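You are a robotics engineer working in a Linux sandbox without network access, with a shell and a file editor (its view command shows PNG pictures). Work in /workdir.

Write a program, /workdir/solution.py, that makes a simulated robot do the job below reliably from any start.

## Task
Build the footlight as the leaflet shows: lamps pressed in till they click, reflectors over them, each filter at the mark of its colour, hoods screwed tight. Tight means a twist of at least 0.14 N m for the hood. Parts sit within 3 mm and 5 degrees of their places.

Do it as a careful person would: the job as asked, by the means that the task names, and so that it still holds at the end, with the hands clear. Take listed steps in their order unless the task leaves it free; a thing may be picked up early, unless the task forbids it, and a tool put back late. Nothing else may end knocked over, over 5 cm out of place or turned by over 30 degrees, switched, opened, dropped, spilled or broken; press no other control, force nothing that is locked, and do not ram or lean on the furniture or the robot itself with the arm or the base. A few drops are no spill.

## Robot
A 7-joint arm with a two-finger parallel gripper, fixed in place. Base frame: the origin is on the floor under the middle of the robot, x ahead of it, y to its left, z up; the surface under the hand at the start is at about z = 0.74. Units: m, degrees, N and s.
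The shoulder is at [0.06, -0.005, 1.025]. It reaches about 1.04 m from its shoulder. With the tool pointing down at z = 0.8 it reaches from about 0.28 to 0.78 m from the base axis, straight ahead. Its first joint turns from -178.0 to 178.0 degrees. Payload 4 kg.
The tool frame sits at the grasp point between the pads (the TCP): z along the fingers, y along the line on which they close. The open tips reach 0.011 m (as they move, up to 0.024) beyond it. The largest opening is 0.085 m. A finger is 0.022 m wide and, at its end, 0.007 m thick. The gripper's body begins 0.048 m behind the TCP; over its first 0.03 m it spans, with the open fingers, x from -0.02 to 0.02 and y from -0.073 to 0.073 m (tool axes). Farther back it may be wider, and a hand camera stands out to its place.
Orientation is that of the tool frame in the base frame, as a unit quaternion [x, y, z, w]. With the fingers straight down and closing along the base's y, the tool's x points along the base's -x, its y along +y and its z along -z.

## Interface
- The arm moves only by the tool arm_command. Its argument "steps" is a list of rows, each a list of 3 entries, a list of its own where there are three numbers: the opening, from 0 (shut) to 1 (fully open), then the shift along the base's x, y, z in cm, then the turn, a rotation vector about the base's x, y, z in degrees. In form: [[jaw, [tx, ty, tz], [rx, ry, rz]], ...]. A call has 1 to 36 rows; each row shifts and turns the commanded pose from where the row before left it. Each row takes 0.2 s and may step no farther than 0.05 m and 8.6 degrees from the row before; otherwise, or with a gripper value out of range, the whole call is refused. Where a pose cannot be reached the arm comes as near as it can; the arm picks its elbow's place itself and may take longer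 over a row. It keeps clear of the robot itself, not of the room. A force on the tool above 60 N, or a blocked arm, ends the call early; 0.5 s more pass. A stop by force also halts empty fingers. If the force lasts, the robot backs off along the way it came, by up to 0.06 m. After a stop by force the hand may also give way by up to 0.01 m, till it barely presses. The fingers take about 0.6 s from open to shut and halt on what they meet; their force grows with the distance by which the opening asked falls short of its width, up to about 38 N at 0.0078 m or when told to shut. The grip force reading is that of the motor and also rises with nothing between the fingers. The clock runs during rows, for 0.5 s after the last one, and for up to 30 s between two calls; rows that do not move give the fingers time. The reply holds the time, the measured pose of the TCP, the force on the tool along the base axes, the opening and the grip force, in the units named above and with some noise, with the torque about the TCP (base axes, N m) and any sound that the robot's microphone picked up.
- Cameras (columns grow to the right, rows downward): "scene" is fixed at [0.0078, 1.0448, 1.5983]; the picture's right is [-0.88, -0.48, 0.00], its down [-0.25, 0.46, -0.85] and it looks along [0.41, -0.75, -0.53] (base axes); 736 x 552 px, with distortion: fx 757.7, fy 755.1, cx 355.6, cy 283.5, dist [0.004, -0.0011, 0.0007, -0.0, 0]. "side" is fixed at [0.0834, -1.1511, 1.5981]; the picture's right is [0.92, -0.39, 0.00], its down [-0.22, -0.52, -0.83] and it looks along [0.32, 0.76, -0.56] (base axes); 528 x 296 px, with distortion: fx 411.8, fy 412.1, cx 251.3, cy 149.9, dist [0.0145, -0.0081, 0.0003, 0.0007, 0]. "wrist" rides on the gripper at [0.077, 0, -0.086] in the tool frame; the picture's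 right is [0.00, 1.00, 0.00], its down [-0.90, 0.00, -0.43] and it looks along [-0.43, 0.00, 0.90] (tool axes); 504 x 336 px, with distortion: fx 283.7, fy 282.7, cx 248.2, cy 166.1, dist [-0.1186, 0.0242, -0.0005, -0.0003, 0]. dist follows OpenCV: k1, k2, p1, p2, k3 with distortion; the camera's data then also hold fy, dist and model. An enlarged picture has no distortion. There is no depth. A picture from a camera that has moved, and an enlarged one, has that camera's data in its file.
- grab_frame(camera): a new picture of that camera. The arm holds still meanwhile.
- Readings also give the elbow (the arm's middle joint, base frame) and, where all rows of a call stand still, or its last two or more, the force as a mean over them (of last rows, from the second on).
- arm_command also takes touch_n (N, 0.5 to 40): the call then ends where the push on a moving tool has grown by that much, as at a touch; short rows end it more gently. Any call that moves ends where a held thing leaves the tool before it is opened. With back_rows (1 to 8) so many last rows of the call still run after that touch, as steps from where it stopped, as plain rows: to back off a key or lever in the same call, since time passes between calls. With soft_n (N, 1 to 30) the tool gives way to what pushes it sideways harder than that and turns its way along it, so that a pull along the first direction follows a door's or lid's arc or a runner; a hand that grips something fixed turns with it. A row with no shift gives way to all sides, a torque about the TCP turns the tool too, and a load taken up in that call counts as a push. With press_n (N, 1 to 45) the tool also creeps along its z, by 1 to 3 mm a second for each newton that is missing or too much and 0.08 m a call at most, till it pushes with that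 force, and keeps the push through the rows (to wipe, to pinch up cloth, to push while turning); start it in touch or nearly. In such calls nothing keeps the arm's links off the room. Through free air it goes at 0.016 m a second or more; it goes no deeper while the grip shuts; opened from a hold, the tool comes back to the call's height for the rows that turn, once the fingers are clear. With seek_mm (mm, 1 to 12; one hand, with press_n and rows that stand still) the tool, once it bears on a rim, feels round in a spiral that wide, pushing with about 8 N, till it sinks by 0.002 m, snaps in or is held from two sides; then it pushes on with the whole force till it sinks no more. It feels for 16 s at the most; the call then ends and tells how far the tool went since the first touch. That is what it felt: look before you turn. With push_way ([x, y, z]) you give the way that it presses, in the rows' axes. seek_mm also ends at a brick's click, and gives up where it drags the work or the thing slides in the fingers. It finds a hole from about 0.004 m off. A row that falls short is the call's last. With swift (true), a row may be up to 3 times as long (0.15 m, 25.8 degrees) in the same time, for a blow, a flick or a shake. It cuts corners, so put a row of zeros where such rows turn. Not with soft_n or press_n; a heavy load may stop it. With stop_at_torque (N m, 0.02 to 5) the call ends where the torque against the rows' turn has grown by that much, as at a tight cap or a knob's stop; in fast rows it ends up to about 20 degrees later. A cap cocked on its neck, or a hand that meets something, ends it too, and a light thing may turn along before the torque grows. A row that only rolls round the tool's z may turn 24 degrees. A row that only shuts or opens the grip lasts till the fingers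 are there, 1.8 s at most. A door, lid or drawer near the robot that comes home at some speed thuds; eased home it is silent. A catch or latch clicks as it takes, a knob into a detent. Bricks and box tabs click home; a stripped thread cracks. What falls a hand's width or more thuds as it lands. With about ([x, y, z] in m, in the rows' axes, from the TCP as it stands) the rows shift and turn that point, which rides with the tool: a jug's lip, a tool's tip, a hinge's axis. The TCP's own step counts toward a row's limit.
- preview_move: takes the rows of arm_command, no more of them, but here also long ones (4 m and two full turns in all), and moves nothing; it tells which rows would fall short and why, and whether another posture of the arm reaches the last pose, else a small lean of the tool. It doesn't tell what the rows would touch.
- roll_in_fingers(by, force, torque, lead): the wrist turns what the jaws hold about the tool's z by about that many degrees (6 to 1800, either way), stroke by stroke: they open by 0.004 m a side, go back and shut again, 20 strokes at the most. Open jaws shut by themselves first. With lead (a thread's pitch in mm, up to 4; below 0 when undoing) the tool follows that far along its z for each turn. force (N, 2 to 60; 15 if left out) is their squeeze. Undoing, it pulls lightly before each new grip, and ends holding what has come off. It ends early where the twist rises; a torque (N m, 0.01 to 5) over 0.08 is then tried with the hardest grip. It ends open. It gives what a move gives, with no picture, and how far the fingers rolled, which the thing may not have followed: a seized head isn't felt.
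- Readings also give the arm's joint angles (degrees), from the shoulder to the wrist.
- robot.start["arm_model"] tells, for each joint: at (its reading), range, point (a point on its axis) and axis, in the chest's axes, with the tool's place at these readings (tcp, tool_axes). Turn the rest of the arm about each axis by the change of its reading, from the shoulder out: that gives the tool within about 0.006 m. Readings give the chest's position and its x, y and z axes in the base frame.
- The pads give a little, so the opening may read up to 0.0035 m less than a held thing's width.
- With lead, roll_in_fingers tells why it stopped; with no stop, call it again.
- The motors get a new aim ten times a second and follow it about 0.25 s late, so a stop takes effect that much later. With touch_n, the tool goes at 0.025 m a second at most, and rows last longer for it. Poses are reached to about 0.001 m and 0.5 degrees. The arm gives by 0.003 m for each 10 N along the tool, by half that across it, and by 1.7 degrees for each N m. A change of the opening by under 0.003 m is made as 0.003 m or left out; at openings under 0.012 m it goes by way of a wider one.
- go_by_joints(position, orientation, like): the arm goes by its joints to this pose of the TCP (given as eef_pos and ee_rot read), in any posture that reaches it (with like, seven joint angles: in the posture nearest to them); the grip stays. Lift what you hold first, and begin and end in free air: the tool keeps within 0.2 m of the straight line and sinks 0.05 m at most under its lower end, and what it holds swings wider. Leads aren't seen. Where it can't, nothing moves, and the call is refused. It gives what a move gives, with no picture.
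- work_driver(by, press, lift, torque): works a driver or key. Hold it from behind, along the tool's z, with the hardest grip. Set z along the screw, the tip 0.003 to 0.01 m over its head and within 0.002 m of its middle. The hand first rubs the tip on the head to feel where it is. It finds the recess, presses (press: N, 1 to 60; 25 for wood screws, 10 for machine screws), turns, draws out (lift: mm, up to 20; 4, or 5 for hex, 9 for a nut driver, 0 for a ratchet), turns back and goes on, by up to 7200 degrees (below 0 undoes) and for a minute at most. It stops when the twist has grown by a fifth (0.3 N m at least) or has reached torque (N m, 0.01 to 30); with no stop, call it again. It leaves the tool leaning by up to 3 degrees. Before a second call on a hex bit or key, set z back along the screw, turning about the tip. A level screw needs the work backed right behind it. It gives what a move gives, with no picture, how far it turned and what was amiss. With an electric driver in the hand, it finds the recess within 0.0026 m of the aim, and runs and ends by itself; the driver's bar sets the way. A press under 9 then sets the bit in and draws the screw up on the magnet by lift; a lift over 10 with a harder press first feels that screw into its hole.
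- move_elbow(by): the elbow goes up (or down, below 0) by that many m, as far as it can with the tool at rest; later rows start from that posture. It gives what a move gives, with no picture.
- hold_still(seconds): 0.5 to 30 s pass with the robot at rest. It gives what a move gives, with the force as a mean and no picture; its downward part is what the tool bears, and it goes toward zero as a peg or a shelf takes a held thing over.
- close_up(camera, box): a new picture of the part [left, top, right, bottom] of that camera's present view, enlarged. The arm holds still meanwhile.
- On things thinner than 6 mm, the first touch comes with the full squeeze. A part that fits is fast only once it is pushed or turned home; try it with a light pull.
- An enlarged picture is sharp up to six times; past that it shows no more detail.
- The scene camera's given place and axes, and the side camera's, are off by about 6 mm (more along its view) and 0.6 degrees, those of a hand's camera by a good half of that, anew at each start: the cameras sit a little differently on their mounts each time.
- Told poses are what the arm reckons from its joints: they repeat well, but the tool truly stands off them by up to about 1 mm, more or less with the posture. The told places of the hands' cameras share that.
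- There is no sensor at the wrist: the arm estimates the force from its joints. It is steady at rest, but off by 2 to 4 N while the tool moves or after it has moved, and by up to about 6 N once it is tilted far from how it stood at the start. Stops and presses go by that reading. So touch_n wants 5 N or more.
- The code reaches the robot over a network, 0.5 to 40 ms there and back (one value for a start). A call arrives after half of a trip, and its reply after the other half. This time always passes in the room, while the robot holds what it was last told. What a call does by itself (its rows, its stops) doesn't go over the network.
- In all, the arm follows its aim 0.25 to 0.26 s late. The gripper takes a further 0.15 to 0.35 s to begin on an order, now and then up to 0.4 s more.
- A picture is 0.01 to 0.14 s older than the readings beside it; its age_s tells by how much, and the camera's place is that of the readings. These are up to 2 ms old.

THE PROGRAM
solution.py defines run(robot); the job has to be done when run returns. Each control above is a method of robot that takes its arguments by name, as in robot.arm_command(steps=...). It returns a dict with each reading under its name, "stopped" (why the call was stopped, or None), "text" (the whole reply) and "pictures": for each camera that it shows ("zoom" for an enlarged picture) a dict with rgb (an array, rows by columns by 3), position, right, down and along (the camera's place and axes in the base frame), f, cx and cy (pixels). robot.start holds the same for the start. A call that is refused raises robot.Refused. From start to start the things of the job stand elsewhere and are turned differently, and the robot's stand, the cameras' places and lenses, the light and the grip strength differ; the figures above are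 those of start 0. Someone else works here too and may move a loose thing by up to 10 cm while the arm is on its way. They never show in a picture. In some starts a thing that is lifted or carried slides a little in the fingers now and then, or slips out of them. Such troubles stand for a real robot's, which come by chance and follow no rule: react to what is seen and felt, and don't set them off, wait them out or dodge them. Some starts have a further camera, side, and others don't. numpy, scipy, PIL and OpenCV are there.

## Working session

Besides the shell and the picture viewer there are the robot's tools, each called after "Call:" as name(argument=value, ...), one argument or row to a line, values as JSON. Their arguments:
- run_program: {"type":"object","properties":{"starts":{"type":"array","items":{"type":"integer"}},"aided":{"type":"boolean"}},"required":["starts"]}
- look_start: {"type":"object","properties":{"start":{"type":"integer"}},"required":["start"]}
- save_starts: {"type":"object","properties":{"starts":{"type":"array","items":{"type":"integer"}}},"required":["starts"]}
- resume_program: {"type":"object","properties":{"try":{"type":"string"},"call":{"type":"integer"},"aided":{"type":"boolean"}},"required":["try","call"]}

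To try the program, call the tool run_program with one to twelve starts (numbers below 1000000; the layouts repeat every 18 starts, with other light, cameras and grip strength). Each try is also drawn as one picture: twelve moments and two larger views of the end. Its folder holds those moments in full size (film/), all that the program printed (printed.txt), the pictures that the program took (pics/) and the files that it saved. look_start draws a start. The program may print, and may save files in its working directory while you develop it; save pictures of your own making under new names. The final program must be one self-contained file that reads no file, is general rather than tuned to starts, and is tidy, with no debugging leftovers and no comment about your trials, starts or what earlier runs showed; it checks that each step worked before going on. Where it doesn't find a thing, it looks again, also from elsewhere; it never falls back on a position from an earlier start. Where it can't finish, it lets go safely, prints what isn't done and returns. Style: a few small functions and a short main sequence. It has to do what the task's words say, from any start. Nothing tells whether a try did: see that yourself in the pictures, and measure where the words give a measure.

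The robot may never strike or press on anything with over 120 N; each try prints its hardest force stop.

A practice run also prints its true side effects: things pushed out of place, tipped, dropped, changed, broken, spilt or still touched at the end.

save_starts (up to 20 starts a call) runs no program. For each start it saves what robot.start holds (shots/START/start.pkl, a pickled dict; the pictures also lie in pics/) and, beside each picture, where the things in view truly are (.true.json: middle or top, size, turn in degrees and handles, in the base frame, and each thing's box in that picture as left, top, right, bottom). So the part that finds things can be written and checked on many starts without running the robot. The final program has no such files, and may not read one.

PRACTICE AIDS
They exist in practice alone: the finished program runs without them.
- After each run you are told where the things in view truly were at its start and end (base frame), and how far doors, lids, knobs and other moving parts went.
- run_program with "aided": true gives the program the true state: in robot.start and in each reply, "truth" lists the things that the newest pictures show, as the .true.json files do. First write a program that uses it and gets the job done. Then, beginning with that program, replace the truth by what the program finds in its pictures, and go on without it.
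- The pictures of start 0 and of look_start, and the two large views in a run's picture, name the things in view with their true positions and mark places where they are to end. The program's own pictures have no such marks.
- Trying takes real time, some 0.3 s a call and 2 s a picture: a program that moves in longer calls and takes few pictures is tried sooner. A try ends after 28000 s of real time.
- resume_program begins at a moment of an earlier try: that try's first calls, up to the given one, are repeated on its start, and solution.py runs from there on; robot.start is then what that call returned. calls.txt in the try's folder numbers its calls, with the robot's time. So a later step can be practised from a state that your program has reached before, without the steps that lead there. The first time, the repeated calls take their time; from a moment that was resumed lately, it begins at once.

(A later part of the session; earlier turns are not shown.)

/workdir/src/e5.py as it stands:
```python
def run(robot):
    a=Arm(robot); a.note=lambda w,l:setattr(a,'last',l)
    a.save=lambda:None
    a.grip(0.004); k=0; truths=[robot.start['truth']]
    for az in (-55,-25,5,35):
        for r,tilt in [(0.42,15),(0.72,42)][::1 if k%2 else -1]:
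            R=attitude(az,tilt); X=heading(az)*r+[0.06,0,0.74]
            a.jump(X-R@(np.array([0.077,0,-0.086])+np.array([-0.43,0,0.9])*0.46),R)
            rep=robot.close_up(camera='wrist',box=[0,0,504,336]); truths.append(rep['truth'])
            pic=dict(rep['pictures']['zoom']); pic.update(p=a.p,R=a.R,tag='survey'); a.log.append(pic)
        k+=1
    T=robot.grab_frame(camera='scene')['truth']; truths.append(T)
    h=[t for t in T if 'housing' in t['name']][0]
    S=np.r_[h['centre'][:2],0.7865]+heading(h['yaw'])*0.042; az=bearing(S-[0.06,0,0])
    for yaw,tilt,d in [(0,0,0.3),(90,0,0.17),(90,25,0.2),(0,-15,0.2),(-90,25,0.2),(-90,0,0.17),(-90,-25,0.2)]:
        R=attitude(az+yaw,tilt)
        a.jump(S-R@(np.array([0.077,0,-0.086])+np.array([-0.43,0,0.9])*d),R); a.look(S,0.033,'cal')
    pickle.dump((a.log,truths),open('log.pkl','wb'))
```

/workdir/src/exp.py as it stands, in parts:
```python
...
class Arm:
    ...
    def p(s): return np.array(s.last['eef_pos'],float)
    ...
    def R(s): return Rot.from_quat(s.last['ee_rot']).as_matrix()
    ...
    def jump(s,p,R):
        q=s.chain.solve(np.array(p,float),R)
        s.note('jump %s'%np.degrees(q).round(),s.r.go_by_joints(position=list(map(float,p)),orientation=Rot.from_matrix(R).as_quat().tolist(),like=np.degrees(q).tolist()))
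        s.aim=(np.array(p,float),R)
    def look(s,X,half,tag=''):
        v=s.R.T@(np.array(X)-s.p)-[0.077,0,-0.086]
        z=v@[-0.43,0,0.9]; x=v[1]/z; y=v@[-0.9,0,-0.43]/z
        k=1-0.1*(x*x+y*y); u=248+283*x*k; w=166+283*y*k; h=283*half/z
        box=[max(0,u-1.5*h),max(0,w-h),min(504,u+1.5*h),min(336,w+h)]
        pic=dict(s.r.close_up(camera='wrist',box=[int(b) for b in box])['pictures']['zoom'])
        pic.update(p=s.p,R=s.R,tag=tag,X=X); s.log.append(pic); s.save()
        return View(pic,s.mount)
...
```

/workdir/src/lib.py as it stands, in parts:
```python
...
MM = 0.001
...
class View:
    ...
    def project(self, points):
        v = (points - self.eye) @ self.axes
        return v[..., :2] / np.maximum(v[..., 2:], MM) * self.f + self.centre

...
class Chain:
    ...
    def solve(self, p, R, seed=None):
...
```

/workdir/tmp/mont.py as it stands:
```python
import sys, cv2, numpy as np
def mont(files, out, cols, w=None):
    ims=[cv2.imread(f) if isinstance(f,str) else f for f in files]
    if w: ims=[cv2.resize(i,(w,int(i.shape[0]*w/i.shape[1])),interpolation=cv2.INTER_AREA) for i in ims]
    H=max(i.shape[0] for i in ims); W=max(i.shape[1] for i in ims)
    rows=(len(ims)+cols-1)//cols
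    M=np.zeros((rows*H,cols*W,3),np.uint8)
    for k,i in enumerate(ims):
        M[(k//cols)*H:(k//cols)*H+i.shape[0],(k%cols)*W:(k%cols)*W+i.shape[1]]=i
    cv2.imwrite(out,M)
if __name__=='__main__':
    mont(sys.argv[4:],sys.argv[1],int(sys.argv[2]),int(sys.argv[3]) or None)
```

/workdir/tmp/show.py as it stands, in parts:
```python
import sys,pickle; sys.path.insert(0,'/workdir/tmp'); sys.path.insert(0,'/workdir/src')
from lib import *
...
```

View /workdir/tmp/a.png

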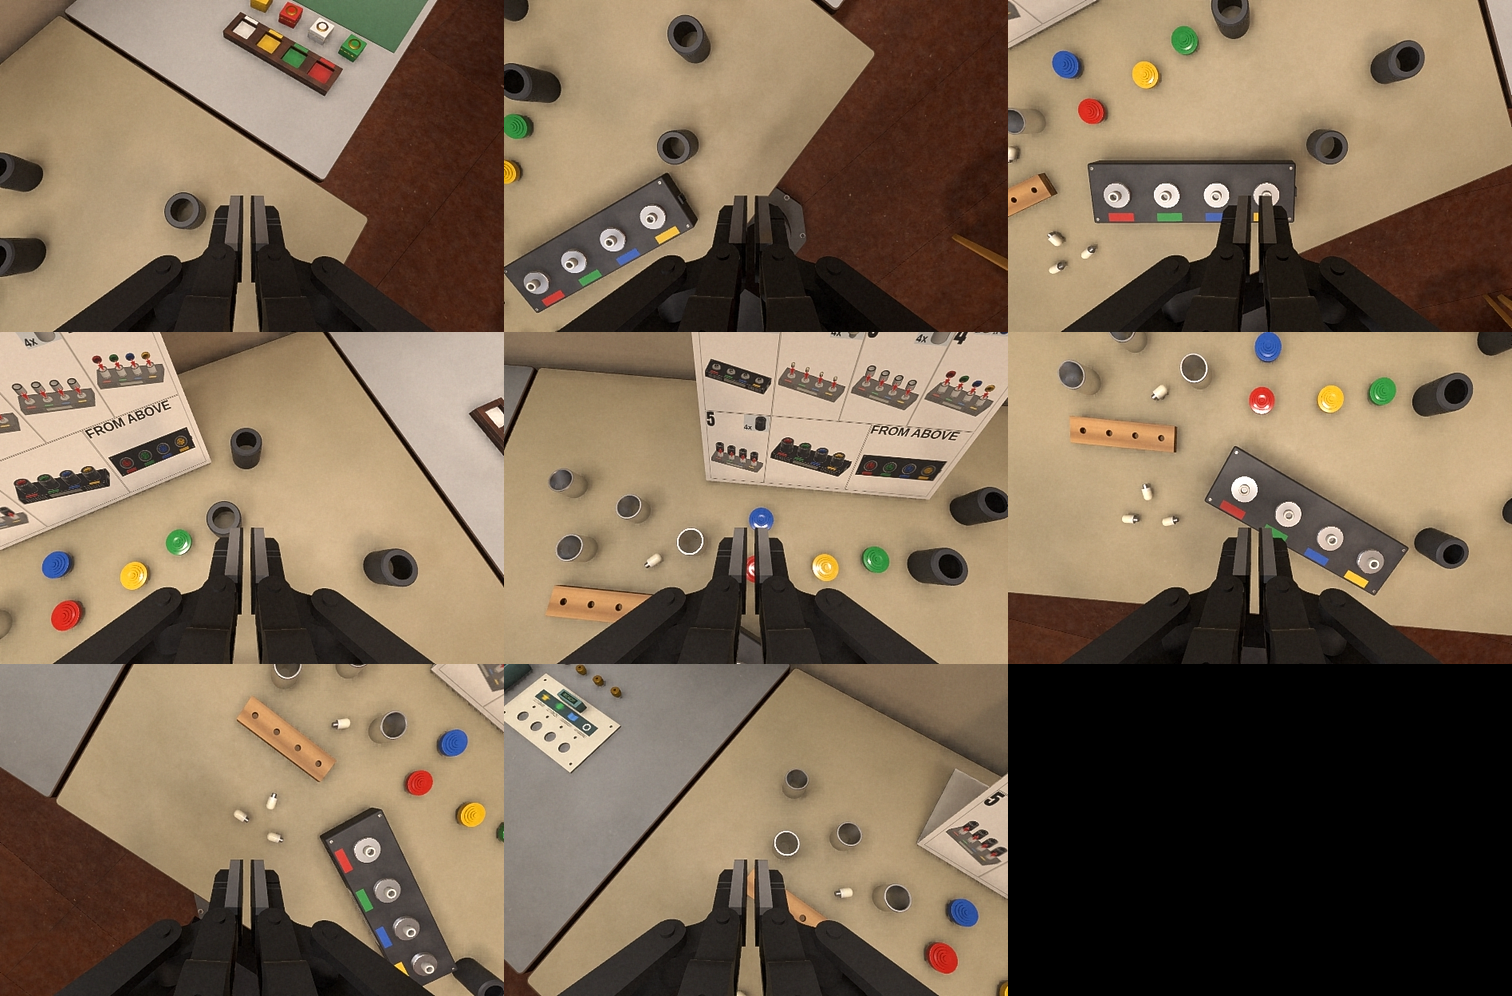

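View /workdir/start0/pics/000_scene.png

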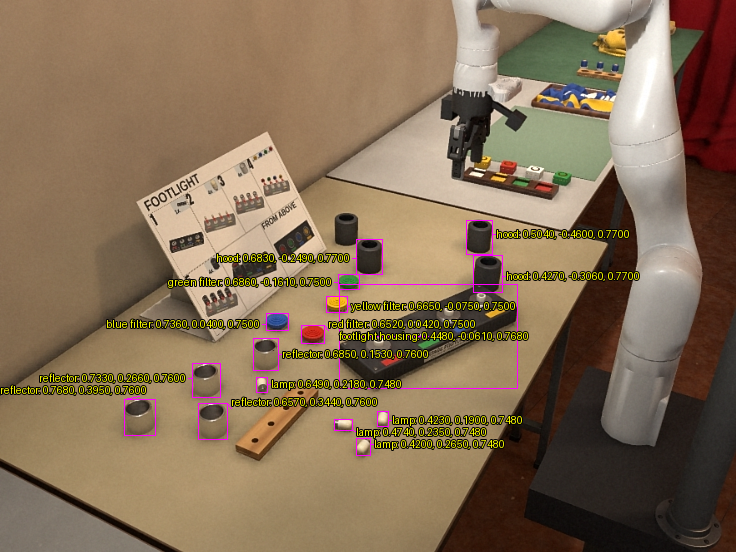

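```bash
cd /workdir && python3 - <<'E'
s=open('src/e5.py').read()
s=s.replace("""        a.jump(S-R@(np.array([0.077,0,-0.086])+np.array([-0.43,0,0.9])*d),R); a.look(S,0.033,'cal')""",
"""        P=S-R@(np.array([0.077,0,-0.086])+np.array([-0.43,0,0.9])*d)
        if a.chain.solve(P,R) is None: continue
        try: a.jump(P,R)
        except robot.Refused as e: print('refused',e); continue
        a.look(S,0.033,'cal')""")
open('src/e5.py','w').write(s)
E
cat src/lib.py src/exp.py src/e5.py > solution.py; python3 tmp/mont.py tmp/b.png 3 600 $(for i in 1 2 3 4 5 6 7 8 9; do echo shots/$i/pics/000_scene.png; done)
```

```text
(no output)
```

Call:
run_program(
  starts=[19,27,28,29,30,31,32,33,34,35],
  aided=true,
)

```text
start 19: the program ran to its end; ended at 56 s after 30 calls; force stops 0; side effects: none; picture: runs/011_start19/film.png
truly, at the start (base frame, m): footlight housing middle [0.603, -0.238, 0.768], turned -90.0 degrees; reflector middle [0.663, 0.107, 0.76], turned -90.0 degrees; red filter middle [0.705, -0.199, 0.75], turned -12.0 degrees; reflector middle [0.64, 0.009, 0.76], turned -66.0 degrees; green filter middle [0.735, -0.381, 0.75], turned 133.0 degrees; reflector middle [0.829, 0.052, 0.76], turned -40.0 degrees; blue filter middle [0.752, -0.104, 0.75], turned -103.0 degrees; reflector middle [0.722, 0.002, 0.76], turned -93.0 degrees; yellow filter middle [0.73, -0.274, 0.75], turned -10.0 degrees; lamp middle [0.642, 0.164, 0.748], turned 132.0 degrees; hood middle [0.416, -0.394, 0.77], turned 49.0 degrees; lamp middle [0.468, 0.132, 0.748], turned 167.0 degrees; hood middle [0.402, -0.53, 0.77], turned 145.0 degrees; lamp middle [0.4, -0.074, 0.748], turned -132.0 degrees; hood middle [0.687, -0.465, 0.77],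 turned -84.0 degrees; lamp middle [0.462, -0.075, 0.748], turned -29.0 degrees
truly, at the end (base frame, m): footlight housing middle [0.603, -0.238, 0.768], turned -90.0 degrees; reflector middle [0.663, 0.107, 0.76], turned -90.0 degrees; red filter middle [0.705, -0.199, 0.75], turned -12.0 degrees; reflector middle [0.64, 0.009, 0.76], turned -66.0 degrees; green filter middle [0.735, -0.381, 0.75], turned 133.0 degrees; reflector middle [0.829, 0.052, 0.76], turned -40.0 degrees; blue filter middle [0.752, -0.104, 0.75], turned -103.0 degrees; reflector middle [0.722, 0.002, 0.76], turned -93.0 degrees; yellow filter middle [0.73, -0.274, 0.75], turned -10.0 degrees; lamp middle [0.642, 0.164, 0.748], turned 132.0 degrees; hood middle [0.416, -0.394, 0.77], turned 49.0 degrees; lamp middle [0.468, 0.132, 0.748], turned 167.0 degrees; hood middle [0.402, -0.53, 0.77], turned 145.0 degrees; lamp middle [0.4, -0.074, 0.748], turned -132.0 degrees; hood middle [0.687, -0.465, 0.77], turned -84.0 degrees; lamp middle [0.462, -0.075, 0.748], turned -29.0 degrees

start 27: the program ran to its end; ended at 55 s after 32 calls; force stops 0; side effects: none; picture: runs/011_start27/film.png
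truly, at the start (base frame, m): footlight housing middle [0.543, -0.213, 0.768], turned -92.0 degrees; reflector middle [0.664, 0.287, 0.76], turned 118.0 degrees; red filter middle [0.694, -0.114, 0.75], turned -87.0 degrees; reflector middle [0.654, 0.101, 0.76], turned -149.0 degrees; green filter middle [0.659, -0.306, 0.75], turned -111.0 degrees; reflector middle [0.758, 0.191, 0.76], turned -16.0 degrees; blue filter middle [0.658, -0.019, 0.75], turned 108.0 degrees; reflector middle [0.794, 0.098, 0.76], turned 35.0 degrees; yellow filter middle [0.696, -0.195, 0.75], turned -139.0 degrees; lamp middle [0.649, 0.046, 0.748], turned 177.0 degrees; hood middle [0.391, -0.39, 0.77], turned -99.0 degrees; lamp middle [0.469, 0.043, 0.748], turned -44.0 degrees; hood middle [0.403, -0.501, 0.77], turned 150.0 degrees; lamp middle [0.58, 0.06, 0.748], turned 148.0 degrees; hood middle [0.697, -0.458, 0.77], turned -76.0 degrees; lamp middle [0.444, -0.034, 0.748], turned 6.0 degrees
truly, at the end (base frame, m): footlight housing middle [0.543, -0.213, 0.768], turned -92.0 degrees; reflector middle [0.664, 0.287, 0.76], turned 118.0 degrees; red filter middle [0.694, -0.114, 0.75], turned -87.0 degrees; reflector middle [0.654, 0.101, 0.76], turned -149.0 degrees; green filter middle [0.659, -0.306, 0.75], turned -111.0 degrees; reflector middle [0.758, 0.191, 0.76], turned -16.0 degrees; blue filter middle [0.658, -0.019, 0.75], turned 108.0 degrees; reflector middle [0.794, 0.098, 0.76], turned 35.0 degrees; yellow filter middle [0.696, -0.195, 0.75], turned -139.0 degrees; lamp middle [0.649, 0.046, 0.748], turned 177.0 degrees; hood middle [0.391, -0.39, 0.77], turned -99.0 degrees; lamp middle [0.469, 0.043, 0.748], turned -44.0 degrees; hood middle [0.403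, -0.501, 0.77], turned 150.0 degrees; lamp middle [0.58, 0.06, 0.748], turned 148.0 degrees; hood middle [0.697, -0.458, 0.77], turned -76.0 degrees; lamp middle [0.444, -0.034, 0.748], turned 6.0 degrees

start 28: the program ran to its end; ended at 57 s after 32 calls; force stops 0; side effects: none; picture: runs/011_start28/film.png
truly, at the start (base frame, m): footlight housing middle [0.438, -0.242, 0.768], turned 176.0 degrees; reflector middle [0.676, 0.142, 0.76], turned 36.0 degrees; red filter middle [0.596, -0.096, 0.75], turned -106.0 degrees; reflector middle [0.65, 0.049, 0.76], turned -63.0 degrees; green filter middle [0.707, -0.333, 0.75], turned -106.0 degrees; reflector middle [0.689, 0.242, 0.76], turned -103.0 degrees; blue filter middle [0.64, -0.024, 0.75], turned -100.0 degrees; reflector middle [0.814, 0.071, 0.76], turned 58.0 degrees; yellow filter middle [0.693, -0.223, 0.75], turned -133.0 degrees; lamp middle [0.598, 0.145, 0.748], turned 105.0 degrees; hood middle [0.433, -0.431, 0.77], turned -19.0 degrees; lamp middle [0.423, 0.124, 0.763], turned -88.0 degrees; hood middle [0.595, -0.527, 0.77], turned 36.0 degrees; lamp middle [0.49, 0.102, 0.748], turned -69.0 degrees; hood middle [0.599, -0.43, 0.77], turned -69.0 degrees; lamp middle [0.554, -0.019, 0.748], turned -23.0 degrees
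truly, at the end (base frame, m): footlight housing middle [0.438, -0.242, 0.768], turned 176.0 degrees; reflector middle [0.676, 0.142, 0.76], turned 36.0 degrees; red filter middle [0.596, -0.096, 0.75], turned -106.0 degrees; reflector middle [0.65, 0.049, 0.76], turned -63.0 degrees; green filter middle [0.707, -0.333, 0.75], turned -106.0 degrees; reflector middle [0.689, 0.242, 0.76], turned -103.0 degrees; blue filter middle [0.64, -0.024, 0.75], turned -100.0 degrees; reflector middle [0.814, 0.071, 0.76], turned 58.0 degrees; yellow filter middle [0.693, -0.223, 0.75], turned -133.0 degrees; lamp middle [0.598, 0.145, 0.748], turned 105.0 degrees; hood middle [0.433, -0.431, 0.77], turned -19.0 degrees; lamp middle [0.423, 0.124, 0.763], turned -88.0 degrees; hood middle [0.595, -0.527, 0.77], turned 36.0 degrees; lamp middle [0.49, 0.102, 0.748], turned -69.0 degrees; hood middle [0.599, -0.43, 0.77], turned -69.0 degrees; lamp middle [0.554, -0.019, 0.748], turned -23.0 degrees

start 29: the program ran to its end; ended at 56 s after 32 calls; force stops 0; side effects: none; picture: runs/011_start29/film.png
truly, at the start (base frame, m): footlight housing middle [0.531, -0.29, 0.768], turned -90.0 degrees; reflector middle [0.63, 0.174, 0.76], turned 138.0 degrees; red filter middle [0.637, -0.231, 0.75], turned -85.0 degrees; reflector middle [0.611, -0.017, 0.76], turned -130.0 degrees; green filter middle [0.712, -0.456, 0.75], turned -34.0 degrees; reflector middle [0.76, 0.035, 0.76], turned 62.0 degrees; blue filter middle [0.645, -0.122, 0.75], turned -69.0 degrees; reflector middle [0.73, -0.079, 0.76], turned 99.0 degrees; yellow filter middle [0.67, -0.362, 0.75], turned -28.0 degrees; lamp middle [0.6, 0.096, 0.748], turned 167.0 degrees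; hood middle [0.461, -0.539, 0.77], turned 7.0 degrees; lamp middle [0.37, -0.043, 0.748], turned -86.0 degrees; hood middle [0.402, -0.649, 0.77], turned 98.0 degrees; lamp middle [0.584, -0.075, 0.748], turned 59.0 degrees; hood middle [0.577, -0.562, 0.77], turned 170.0 degrees; lamp middle [0.37, -0.186, 0.748], turned 163.0 degrees
truly, at the end (base frame, m): footlight housing middle [0.531, -0.29, 0.768], turned -90.0 degrees; reflector middle [0.63, 0.174, 0.76], turned 138.0 degrees; red filter middle [0.637, -0.231, 0.75], turned -85.0 degrees; reflector middle [0.611, -0.017, 0.76], turned -130.0 degrees; green filter middle [0.712, -0.456, 0.75], turned -34.0 degrees; reflector middle [0.76, 0.035, 0.76], turned 62.0 degrees; blue filter middle [0.645, -0.122, 0.75], turned -69.0 degrees; reflector middle [0.73, -0.079, 0.76], turned 99.0 degrees; yellow filter middle [0.67, -0.362, 0.75], turned -28.0 degrees; hood middle [0.461, -0.539, 0.77], turned 7.0 degrees; lamp middle [0.37, -0.043, 0.748], turned -86.0 degrees; hood middle [0.402, -0.649, 0.77], turned 98.0 degrees; hood middle [0.577, -0.562, 0.77], turned 170.0 degrees; lamp middle [0.37, -0.186, 0.748], turned 163.0 degrees; hood middle [0.686, -0.656, 0.77], turned -172.0 degrees; footlight leaflet middle [0.871, -0.318, 0.873], turned -91.0 degrees

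start 30: the program ran to its end; ended at 57 s after 32 calls; force stops 0; side effects: none; picture: runs/011_start30/film.png
truly, at the start (base frame, m): footlight housing middle [0.496, -0.223, 0.768], turned 150.0 degrees; reflector middle [0.782, 0.046, 0.76], turned -71.0 degrees; red filter middle [0.718, -0.14, 0.75], turned -85.0 degrees; reflector middle [0.62, -0.044, 0.76], turned -170.0 degrees; green filter middle [0.749, -0.298, 0.75], turned -74.0 degrees; reflector middle [0.827, 0.222, 0.76], turned -57.0 degrees; blue filter middle [0.701, 0.015, 0.75], turned -118.0 degrees; reflector middle [0.687, 0.092, 0.76], turned 58.0 degrees; yellow filter middle [0.738, -0.222, 0.75], turned 118.0 degrees; lamp middle [0.499, 0.265, 0.748], turned 122.0 degrees; hood middle [0.589, -0.487, 0.77], turned 24.0 degrees; lamp middle [0.63, 0.187, 0.748], turned -117.0 degrees; hood middle [0.448, -0.583, 0.77], turned 139.0 degrees; lamp middle [0.426, 0.1, 0.748], turned -82.0 degrees; hood middle [0.762, -0.407, 0.77], turned -116.0 degrees; lamp middle [0.436, 0.019, 0.748], turned 60.0 degrees
truly, at the end (base frame, m): footlight housing middle [0.496, -0.223, 0.768], turned 150.0 degrees; reflector middle [0.782, 0.046, 0.76], turned -71.0 degrees; red filter middle [0.718, -0.14, 0.75], turned -85.0 degrees; reflector middle [0.62, -0.044, 0.76], turned -170.0 degrees; green filter middle [0.749, -0.298, 0.75], turned -74.0 degrees; reflector middle [0.827, 0.222, 0.76], turned -57.0 degrees; blue filter middle [0.701, 0.015, 0.75], turned -118.0 degrees; reflector middle [0.687, 0.092, 0.76], turned 58.0 degrees; yellow filter middle [0.738, -0.222, 0.75], turned 118.0 degrees; lamp middle [0.499, 0.265, 0.748], turned 122.0 degrees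; hood middle [0.589, -0.487, 0.77], turned 24.0 degrees; lamp middle [0.63, 0.187, 0.748], turned -117.0 degrees; hood middle [0.448, -0.583, 0.77], turned 139.0 degrees; lamp middle [0.426, 0.1, 0.748], turned -82.0 degrees; hood middle [0.762, -0.407, 0.77], turned -116.0 degrees; lamp middle [0.436, 0.019, 0.748], turned 60.0 degrees

start 31: the program ran to its end; ended at 57 s after 32 calls; force stops 0; side effects: none; picture: runs/011_start31/film.png
truly, at the start (base frame, m): footlight housing middle [0.506, 0.129, 0.768], turned -105.0 degrees; reflector middle [0.705, 0.588, 0.76], turned -61.0 degrees; red filter middle [0.649, 0.202, 0.75], turned 172.0 degrees; reflector middle [0.665, 0.324, 0.76], turned -92.0 degrees; green filter middle [0.648, -0.042, 0.75], turned 165.0 degrees; reflector middle [0.746, 0.496, 0.76], turned -97.0 degrees; blue filter middle [0.715, 0.198, 0.75], turned -12.0 degrees; reflector middle [0.776, 0.427, 0.76], turned 82.0 degrees; yellow filter middle [0.686, 0.122, 0.75], turned -118.0 degrees; lamp middle [0.373, 0.355, 0.748], turned 12.0 degrees; hood middle [0.443, -0.165, 0.77], turned -116.0 degrees; lamp middle [0.615, 0.468, 0.748], turned -128.0 degrees; hood middle [0.554, -0.323, 0.77], turned -1.0 degrees; lamp middle [0.332, 0.305, 0.748], turned -124.0 degrees; hood middle [0.536, -0.13, 0.77], turned -119.0 degrees; lamp middle [0.523, 0.359, 0.763], turned -90.0 degrees
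truly, at the end (base frame, m): footlight housing middle [0.506, 0.129, 0.768], turned -105.0 degrees; reflector middle [0.705, 0.588, 0.76], turned -61.0 degrees; red filter middle [0.649, 0.202, 0.75], turned 172.0 degrees; reflector middle [0.665, 0.324, 0.76], turned -92.0 degrees; green filter middle [0.648, -0.042, 0.75], turned 165.0 degrees; reflector middle [0.746, 0.496, 0.76], turned -97.0 degrees; blue filter middle [0.715, 0.198, 0.75], turned -12.0 degrees; reflector middle [0.776, 0.427, 0.76], turned 82.0 degrees; yellow filter middle [0.686, 0.122, 0.75], turned -118.0 degrees; lamp middle [0.373, 0.355, 0.748], turned 12.0 degrees; hood middle [0.443, -0.165, 0.77], turned -116.0 degrees; lamp middle [0.615, 0.468, 0.748], turned -128.0 degrees; hood middle [0.554, -0.323, 0.77], turned -1.0 degrees; lamp middle [0.332, 0.305, 0.748], turned -124.0 degrees; hood middle [0.536, -0.13, 0.77], turned -119.0 degrees; lamp middle [0.523, 0.359, 0.763], turned -90.0 degrees

start 32: the program ran to its end; ended at 58 s after 32 calls; force stops 0; side effects: none; picture: runs/011_start32/film.png
truly, at the start (base frame, m): footlight housing middle [0.468, -0.221, 0.768], turned -160.0 degrees; reflector middle [0.659, 0.188, 0.76], turned 154.0 degrees; red filter middle [0.735, -0.208, 0.75], turned -10.0 degrees; reflector middle [0.639, -0.036, 0.76], turned 165.0 degrees; green filter middle [0.749, -0.355, 0.75], turned 109.0 degrees; reflector middle [0.862, 0.131, 0.76], turned -13.0 degrees; blue filter middle [0.765, -0.132, 0.75], turned 158.0 degrees; reflector middle [0.726, -0.014, 0.76], turned -16.0 degrees; yellow filter middle [0.711, -0.287, 0.75], turned -97.0 degrees; lamp middle [0.477, 0.195, 0.748], turned 13.0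 degrees; hood middle [0.37, -0.436, 0.77], turned -80.0 degrees; lamp middle [0.671, 0.116, 0.748], turned -136.0 degrees; hood middle [0.4, -0.628, 0.77], turned -93.0 degrees; lamp middle [0.467, -0.029, 0.748], turned -21.0 degrees; hood middle [0.657, -0.391, 0.77], turned -107.0 degrees; lamp middle [0.548, -0.071, 0.748], turned 144.0 degrees
truly, at the end (base frame, m): footlight housing middle [0.468, -0.221, 0.768], turned -160.0 degrees; reflector middle [0.659, 0.188, 0.76], turned 154.0 degrees; red filter middle [0.735, -0.208, 0.75], turned -10.0 degrees; reflector middle [0.639, -0.036, 0.76], turned 165.0 degrees; green filter middle [0.749, -0.355, 0.75], turned 109.0 degrees; reflector middle [0.862, 0.131, 0.76], turned -13.0 degrees; blue filter middle [0.765, -0.132, 0.75], turned 158.0 degrees; reflector middle [0.726, -0.014, 0.76], turned -16.0 degrees; yellow filter middle [0.711, -0.287, 0.75], turned -97.0 degrees; lamp middle [0.477, 0.195, 0.748], turned 13.0 degrees; hood middle [0.37, -0.436, 0.77], turned -80.0 degrees; lamp middle [0.671, 0.116, 0.748], turned -136.0 degrees; hood middle [0.4, -0.628, 0.77], turned -93.0 degrees; lamp middle [0.467, -0.029, 0.748], turned -21.0 degrees; hood middle [0.657, -0.391, 0.77], turned -107.0 degrees; lamp middle [0.548, -0.071, 0.748], turned 144.0 degrees

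start 33: the program ran to its end; ended at 56 s after 32 calls; force stops 0; side effects: none; picture: runs/011_start33/film.png
truly, at the start (base frame, m): footlight housing middle [0.426, -0.195, 0.768], turned -43.0 degrees; reflector middle [0.647, 0.209, 0.76], turned -35.0 degrees; red filter middle [0.695, -0.156, 0.75], turned -112.0 degrees; reflector middle [0.64, 0.056, 0.76], turned 171.0 degrees; green filter middle [0.689, -0.292, 0.75], turned -82.0 degrees; reflector middle [0.732, 0.226, 0.76], turned 159.0 degrees; blue filter middle [0.646, -0.073, 0.75], turned 33.0 degrees; reflector middle [0.723, 0.087, 0.76], turned 37.0 degrees; yellow filter middle [0.642, -0.224, 0.75], turned -86.0 degrees; lamp middle [0.577, 0.278, 0.748], turned -35.0 degrees; hood middle [0.553, -0.441, 0.77], turned -85.0 degrees; lamp middle [0.51, 0.153, 0.763], turned -96.0 degrees; hood middle [0.391, -0.475, 0.77], turned -15.0 degrees; lamp middle [0.505, 0.108, 0.763], turned -96.0 degrees; hood middle [0.637, -0.426, 0.77], turned 98.0 degrees; lamp middle [0.649, -0.006, 0.748], turned -103.0 degrees
truly, at the end (base frame, m): footlight housing middle [0.426, -0.195, 0.768], turned -43.0 degrees; reflector middle [0.647, 0.209, 0.76], turned -35.0 degrees; red filter middle [0.695, -0.156, 0.75], turned -112.0 degrees; reflector middle [0.64, 0.056, 0.76], turned 171.0 degrees; green filter middle [0.689, -0.292, 0.75], turned -82.0 degrees; reflector middle [0.732, 0.226, 0.76], turned 159.0 degrees; blue filter middle [0.646, -0.073, 0.75], turned 33.0 degrees; reflector middle [0.723, 0.087, 0.76], turned 37.0 degrees; yellow filter middle [0.642, -0.224, 0.75], turned -86.0 degrees; lamp middle [0.577, 0.278, 0.748], turned -35.0 degrees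; hood middle [0.553, -0.441, 0.77], turned -85.0 degrees; lamp middle [0.51, 0.153, 0.763], turned -96.0 degrees; hood middle [0.391, -0.475, 0.77], turned -15.0 degrees; lamp middle [0.505, 0.108, 0.763], turned -96.0 degrees; hood middle [0.637, -0.426, 0.77], turned 98.0 degrees; lamp middle [0.649, -0.006, 0.748], turned -103.0 degrees

start 34: the program ran to its end; ended at 56 s after 32 calls; force stops 0; side effects: none; picture: runs/011_start34/film.png
truly, at the start (base frame, m): footlight housing middle [0.506, -0.155, 0.768], turned -92.0 degrees; reflector middle [0.618, 0.225, 0.76], turned -75.0 degrees; red filter middle [0.611, -0.245, 0.75], turned -5.0 degrees; reflector middle [0.617, 0.131, 0.76], turned -115.0 degrees; green filter middle [0.622, -0.333, 0.75], turned 175.0 degrees; reflector middle [0.74, 0.198, 0.76], turned -75.0 degrees; blue filter middle [0.655, -0.101, 0.75], turned 119.0 degrees; reflector middle [0.683, 0.048, 0.76], turned -44.0 degrees; yellow filter middle [0.699, -0.212, 0.75], turned 89.0 degrees; lamp middle [0.713, 0.308, 0.748], turned -110.0 degrees; hood middle [0.399, -0.434, 0.77], turned -163.0 degrees; lamp middle [0.435, 0.155, 0.748], turned -97.0 degrees; hood middle [0.527, -0.561, 0.77], turned -85.0 degrees; lamp middle [0.487, 0.119, 0.748], turned 166.0 degrees; hood middle [0.696, -0.374, 0.77], turned -90.0 degrees; lamp middle [0.615, 0.002, 0.748], turned 75.0 degrees
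truly, at the end (base frame, m): footlight housing middle [0.506, -0.155, 0.768], turned -92.0 degrees; reflector middle [0.618, 0.225, 0.76], turned -75.0 degrees; red filter middle [0.611, -0.245, 0.75], turned -5.0 degrees; reflector middle [0.617, 0.131, 0.76], turned -115.0 degrees; green filter middle [0.622, -0.333, 0.75], turned 175.0 degrees; reflector middle [0.74, 0.198, 0.76], turned -75.0 degrees; blue filter middle [0.655, -0.101, 0.75], turned 119.0 degrees; reflector middle [0.683, 0.048, 0.76], turned -44.0 degrees; yellow filter middle [0.699, -0.212, 0.75], turned 89.0 degrees; lamp middle [0.713, 0.308, 0.748], turned -110.0 degrees; hood middle [0.399, -0.434, 0.77], turned -163.0 degrees; lamp middle [0.435, 0.155, 0.748], turned -97.0 degrees; hood middle [0.527, -0.561, 0.77], turned -85.0 degrees; lamp middle [0.487, 0.119, 0.748], turned 166.0 degrees; hood middle [0.696, -0.374, 0.77], turned -90.0 degrees; hood middle [0.688, -0.522, 0.77], turned -144.0 degrees

start 35: the program ran to its end; ended at 56 s after 32 calls; force stops 0; side effects: none; picture: runs/011_start35/film.png
truly, at the start (base frame, m): footlight housing middle [0.552, -0.191, 0.768], turned -89.0 degrees; reflector middle [0.597, 0.119, 0.76], turned -160.0 degrees; red filter middle [0.682, -0.131, 0.75], turned -84.0 degrees; reflector middle [0.617, 0.044, 0.76], turned -178.0 degrees; green filter middle [0.667, -0.375, 0.75], turned -85.0 degrees; reflector middle [0.736, 0.153, 0.76], turned 68.0 degrees; blue filter middle [0.714, -0.061, 0.75], turned -110.0 degrees; reflector middle [0.756, 0.068, 0.76], turned -71.0 degrees; yellow filter middle [0.669, -0.304, 0.75], turned -103.0 degrees; lamp middle [0.368, 0.064, 0.748], turned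 -105.0 degrees; hood middle [0.447, -0.452, 0.77], turned 8.0 degrees; lamp middle [0.482, 0.146, 0.748], turned 59.0 degrees; hood middle [0.503, -0.622, 0.77], turned -50.0 degrees; lamp middle [0.383, 0.129, 0.748], turned 20.0 degrees; hood middle [0.608, -0.514, 0.77], turned -91.0 degrees; lamp middle [0.44, -0.067, 0.748], turned -177.0 degrees
truly, at the end (base frame, m): footlight housing middle [0.552, -0.191, 0.768], turned -89.0 degrees; reflector middle [0.597, 0.119, 0.76], turned -160.0 degrees; red filter middle [0.682, -0.131, 0.75], turned -84.0 degrees; reflector middle [0.617, 0.044, 0.76], turned -178.0 degrees; green filter middle [0.667, -0.375, 0.75], turned -85.0 degrees; reflector middle [0.736, 0.153, 0.76], turned 68.0 degrees; blue filter middle [0.714, -0.061, 0.75], turned -110.0 degrees; reflector middle [0.756, 0.068, 0.76], turned -71.0 degrees; yellow filter middle [0.669, -0.304, 0.75], turned -103.0 degrees; lamp middle [0.368, 0.064, 0.748], turned -105.0 degrees; hood middle [0.447, -0.452, 0.77], turned 8.0 degrees; lamp middle [0.482, 0.146, 0.748], turned 59.0 degrees; hood middle [0.503, -0.622, 0.77], turned -50.0 degrees; lamp middle [0.383, 0.129, 0.748], turned 20.0 degrees; hood middle [0.608, -0.514, 0.77], turned -91.0 degrees; lamp middle [0.44, -0.067, 0.748], turned -177.0 degrees
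```

View /workdir/tmp/b.png

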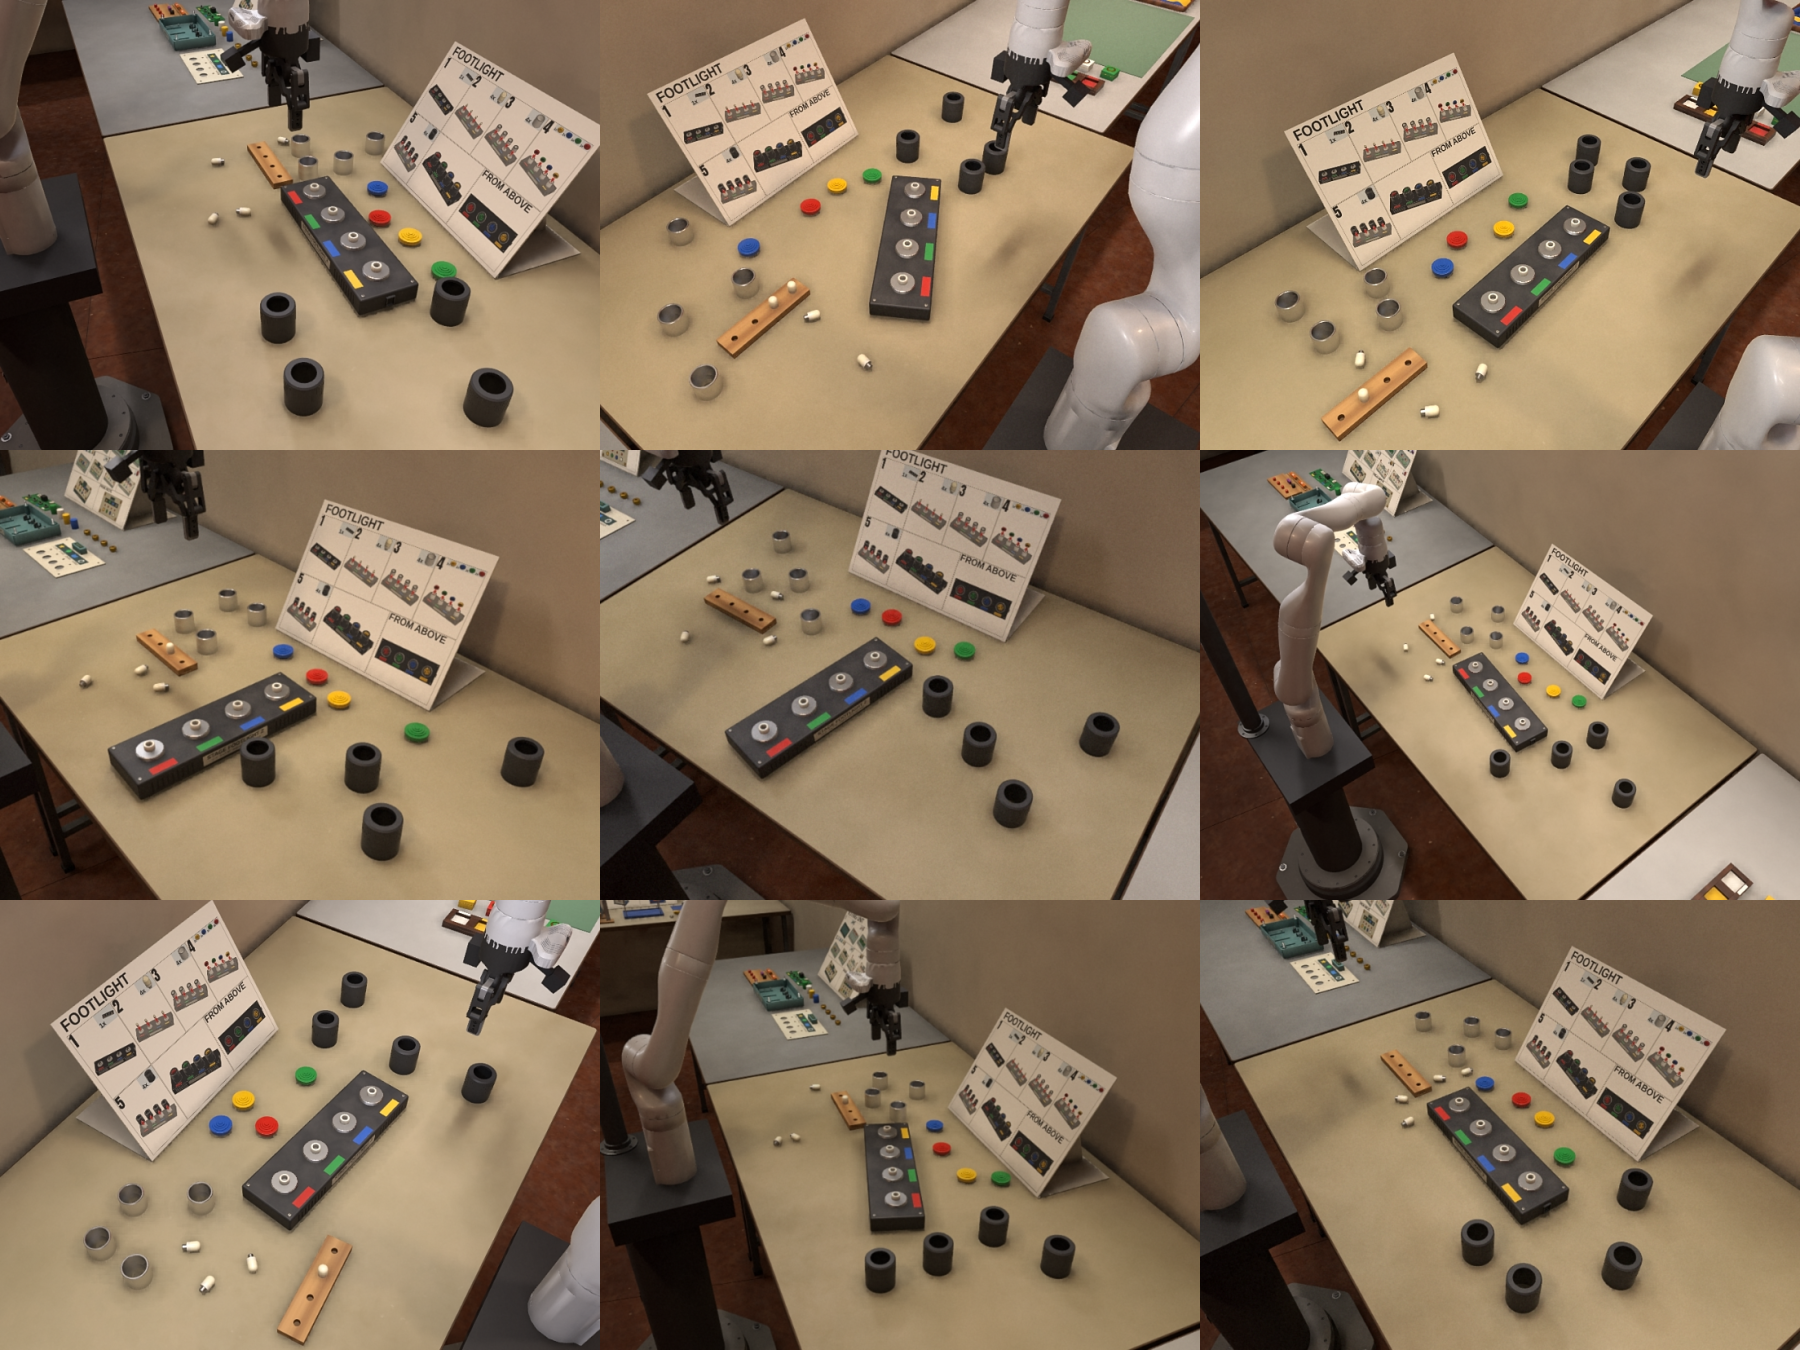

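```bash
cd /workdir && cat > tmp/data.py <<'E'
import pickle,glob,numpy as np
def load(s):
    f=sorted(glob.glob('/workdir/runs/01[01]_start%d/log.pkl'%s))[-1]
    L,T=pickle.load(open(f,'rb'))
    things=[]
    for tl in T:
        for t in tl:
            if not any(t['name']==u['name'] and np.allclose(t['centre'],u['centre'],atol=0.004) for u in things): things.append(t)
    return [p for p in L if p['tag']=='survey'],[p for p in L if p['tag']=='cal'],things
E
python3 - <<'E'
import sys; sys.path.insert(0,'tmp')
from data import *
for s in range(18,36):
    S,C,T=load(s)
    print(s,len(C),[(t['name'][-7:],t['centre'],t['size'],t['yaw']) for t in T if not any(k in t['name'] for k in ('filter','hood','reflector','housing')) and t['name']!='lamp' and abs(t['centre'][1])<.7][:3], sum(t['name']=='hood' for t in T))
print(set(t['name'] for s in range(18,36) for t in load(s)[2]))
E
```

```text
18 7 [] 3
19 6 [] 3
20 7 [] 3
21 7 [] 3
22 7 [] 3
23 7 [] 3
24 7 [] 3
25 7 [] 3
26 7 [] 3
27 7 [] 3
28 7 [] 3
29 7 [] 3
30 7 [] 3
31 7 [] 3
32 7 [] 3
33 7 [] 3
34 7 [] 3
35 7 [] 3
{'red filter', 'green filter', 'footlight housing', 'reflector', 'yellow filter', 'lamp', 'blue filter', 'hood'}
```

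```bash
cd /workdir && python3 - <<'E'
import sys; sys.path.insert(0,'tmp')
from data import *
from mont import mont
mont([load(s)[0][k]['rgb'][...,::-1] for s in range(18,36) for k in ([5] if s%2 else [7])],'tmp/a.png',4,450)
E
```

```text
(no output)
```

View /workdir/tmp/a.png

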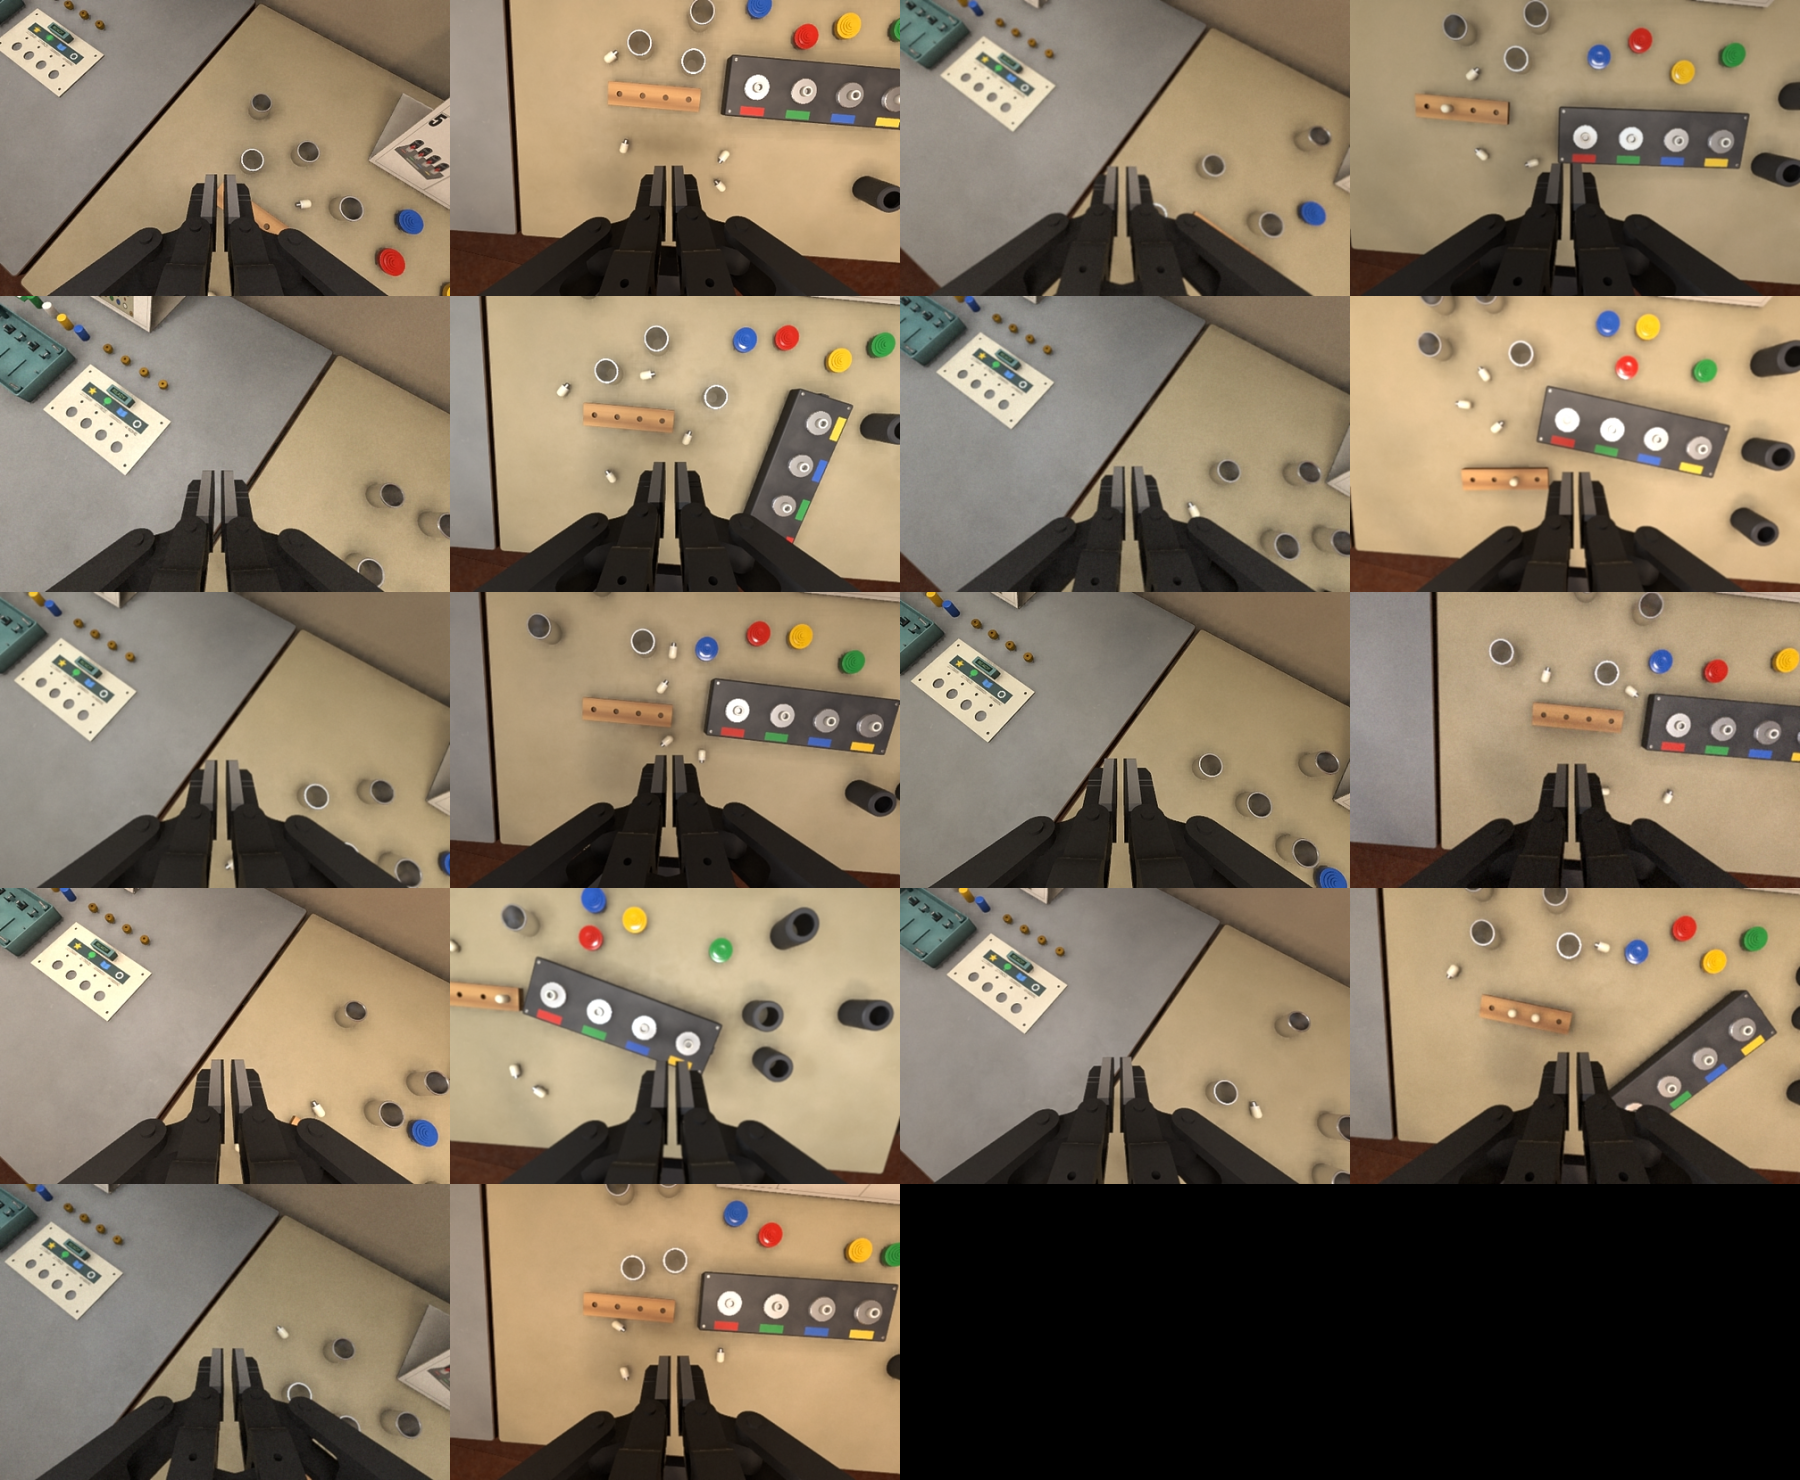

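```bash
cd /workdir && cat > tmp/m1.py <<'E'
import sys,warnings; sys.path[:0]=['/workdir/tmp','/workdir/src']
from data import *
from lib import *
from mont import mont
warnings.simplefilter('ignore')
CELL=0.002; TABLE=0.74
GRID=np.stack(np.meshgrid(np.arange(0.2,1.0,CELL),np.arange(-0.85,0.75,CELL),indexing='ij'),-1)
def prep(p,mount=np.zeros(6)):
    v=View(p,mount)
    hand=np.array([(x,s*y,z) for x in(-13,13) for s in(-1,1) for y,z in[(14,27),(38,-20),(75,-55)]])*MM
    hull=cv2.convexHull(v.project(p['p']+hand@p['R'].T).astype(np.int32))
    v.masked=cv2.fillConvexPoly(v.rgb.copy(),hull,[np.nan]*3)
    return v
def flat(v,h):
    px=v.project(np.dstack([GRID,np.full(GRID.shape[:2],TABLE+h)])).astype(np.float32)
    return cv2.remap(v.masked,px,None,cv2.INTER_LINEAR,borderValue=[np.nan]*3)
if __name__=='__main__':
    ims=[]
    for s,h in [(18,0.01),(31,0.04),(29,0.06)]:
        V=[prep(p) for p in load(s)[0]]
        st=np.array([flat(v,h) for v in V])
        ims.append(np.nan_to_num(np.nanmedian(st,0))[::-1,::-1,::-1].astype(np.uint8))
        ims.append(np.repeat((np.isfinite(st[...,0]).sum(0)*36).astype(np.uint8)[::-1,::-1,None],3,2))
    mont(ims,'tmp/a.png',2)
E
python3 tmp/m1.py
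```

```text
(no output)
```

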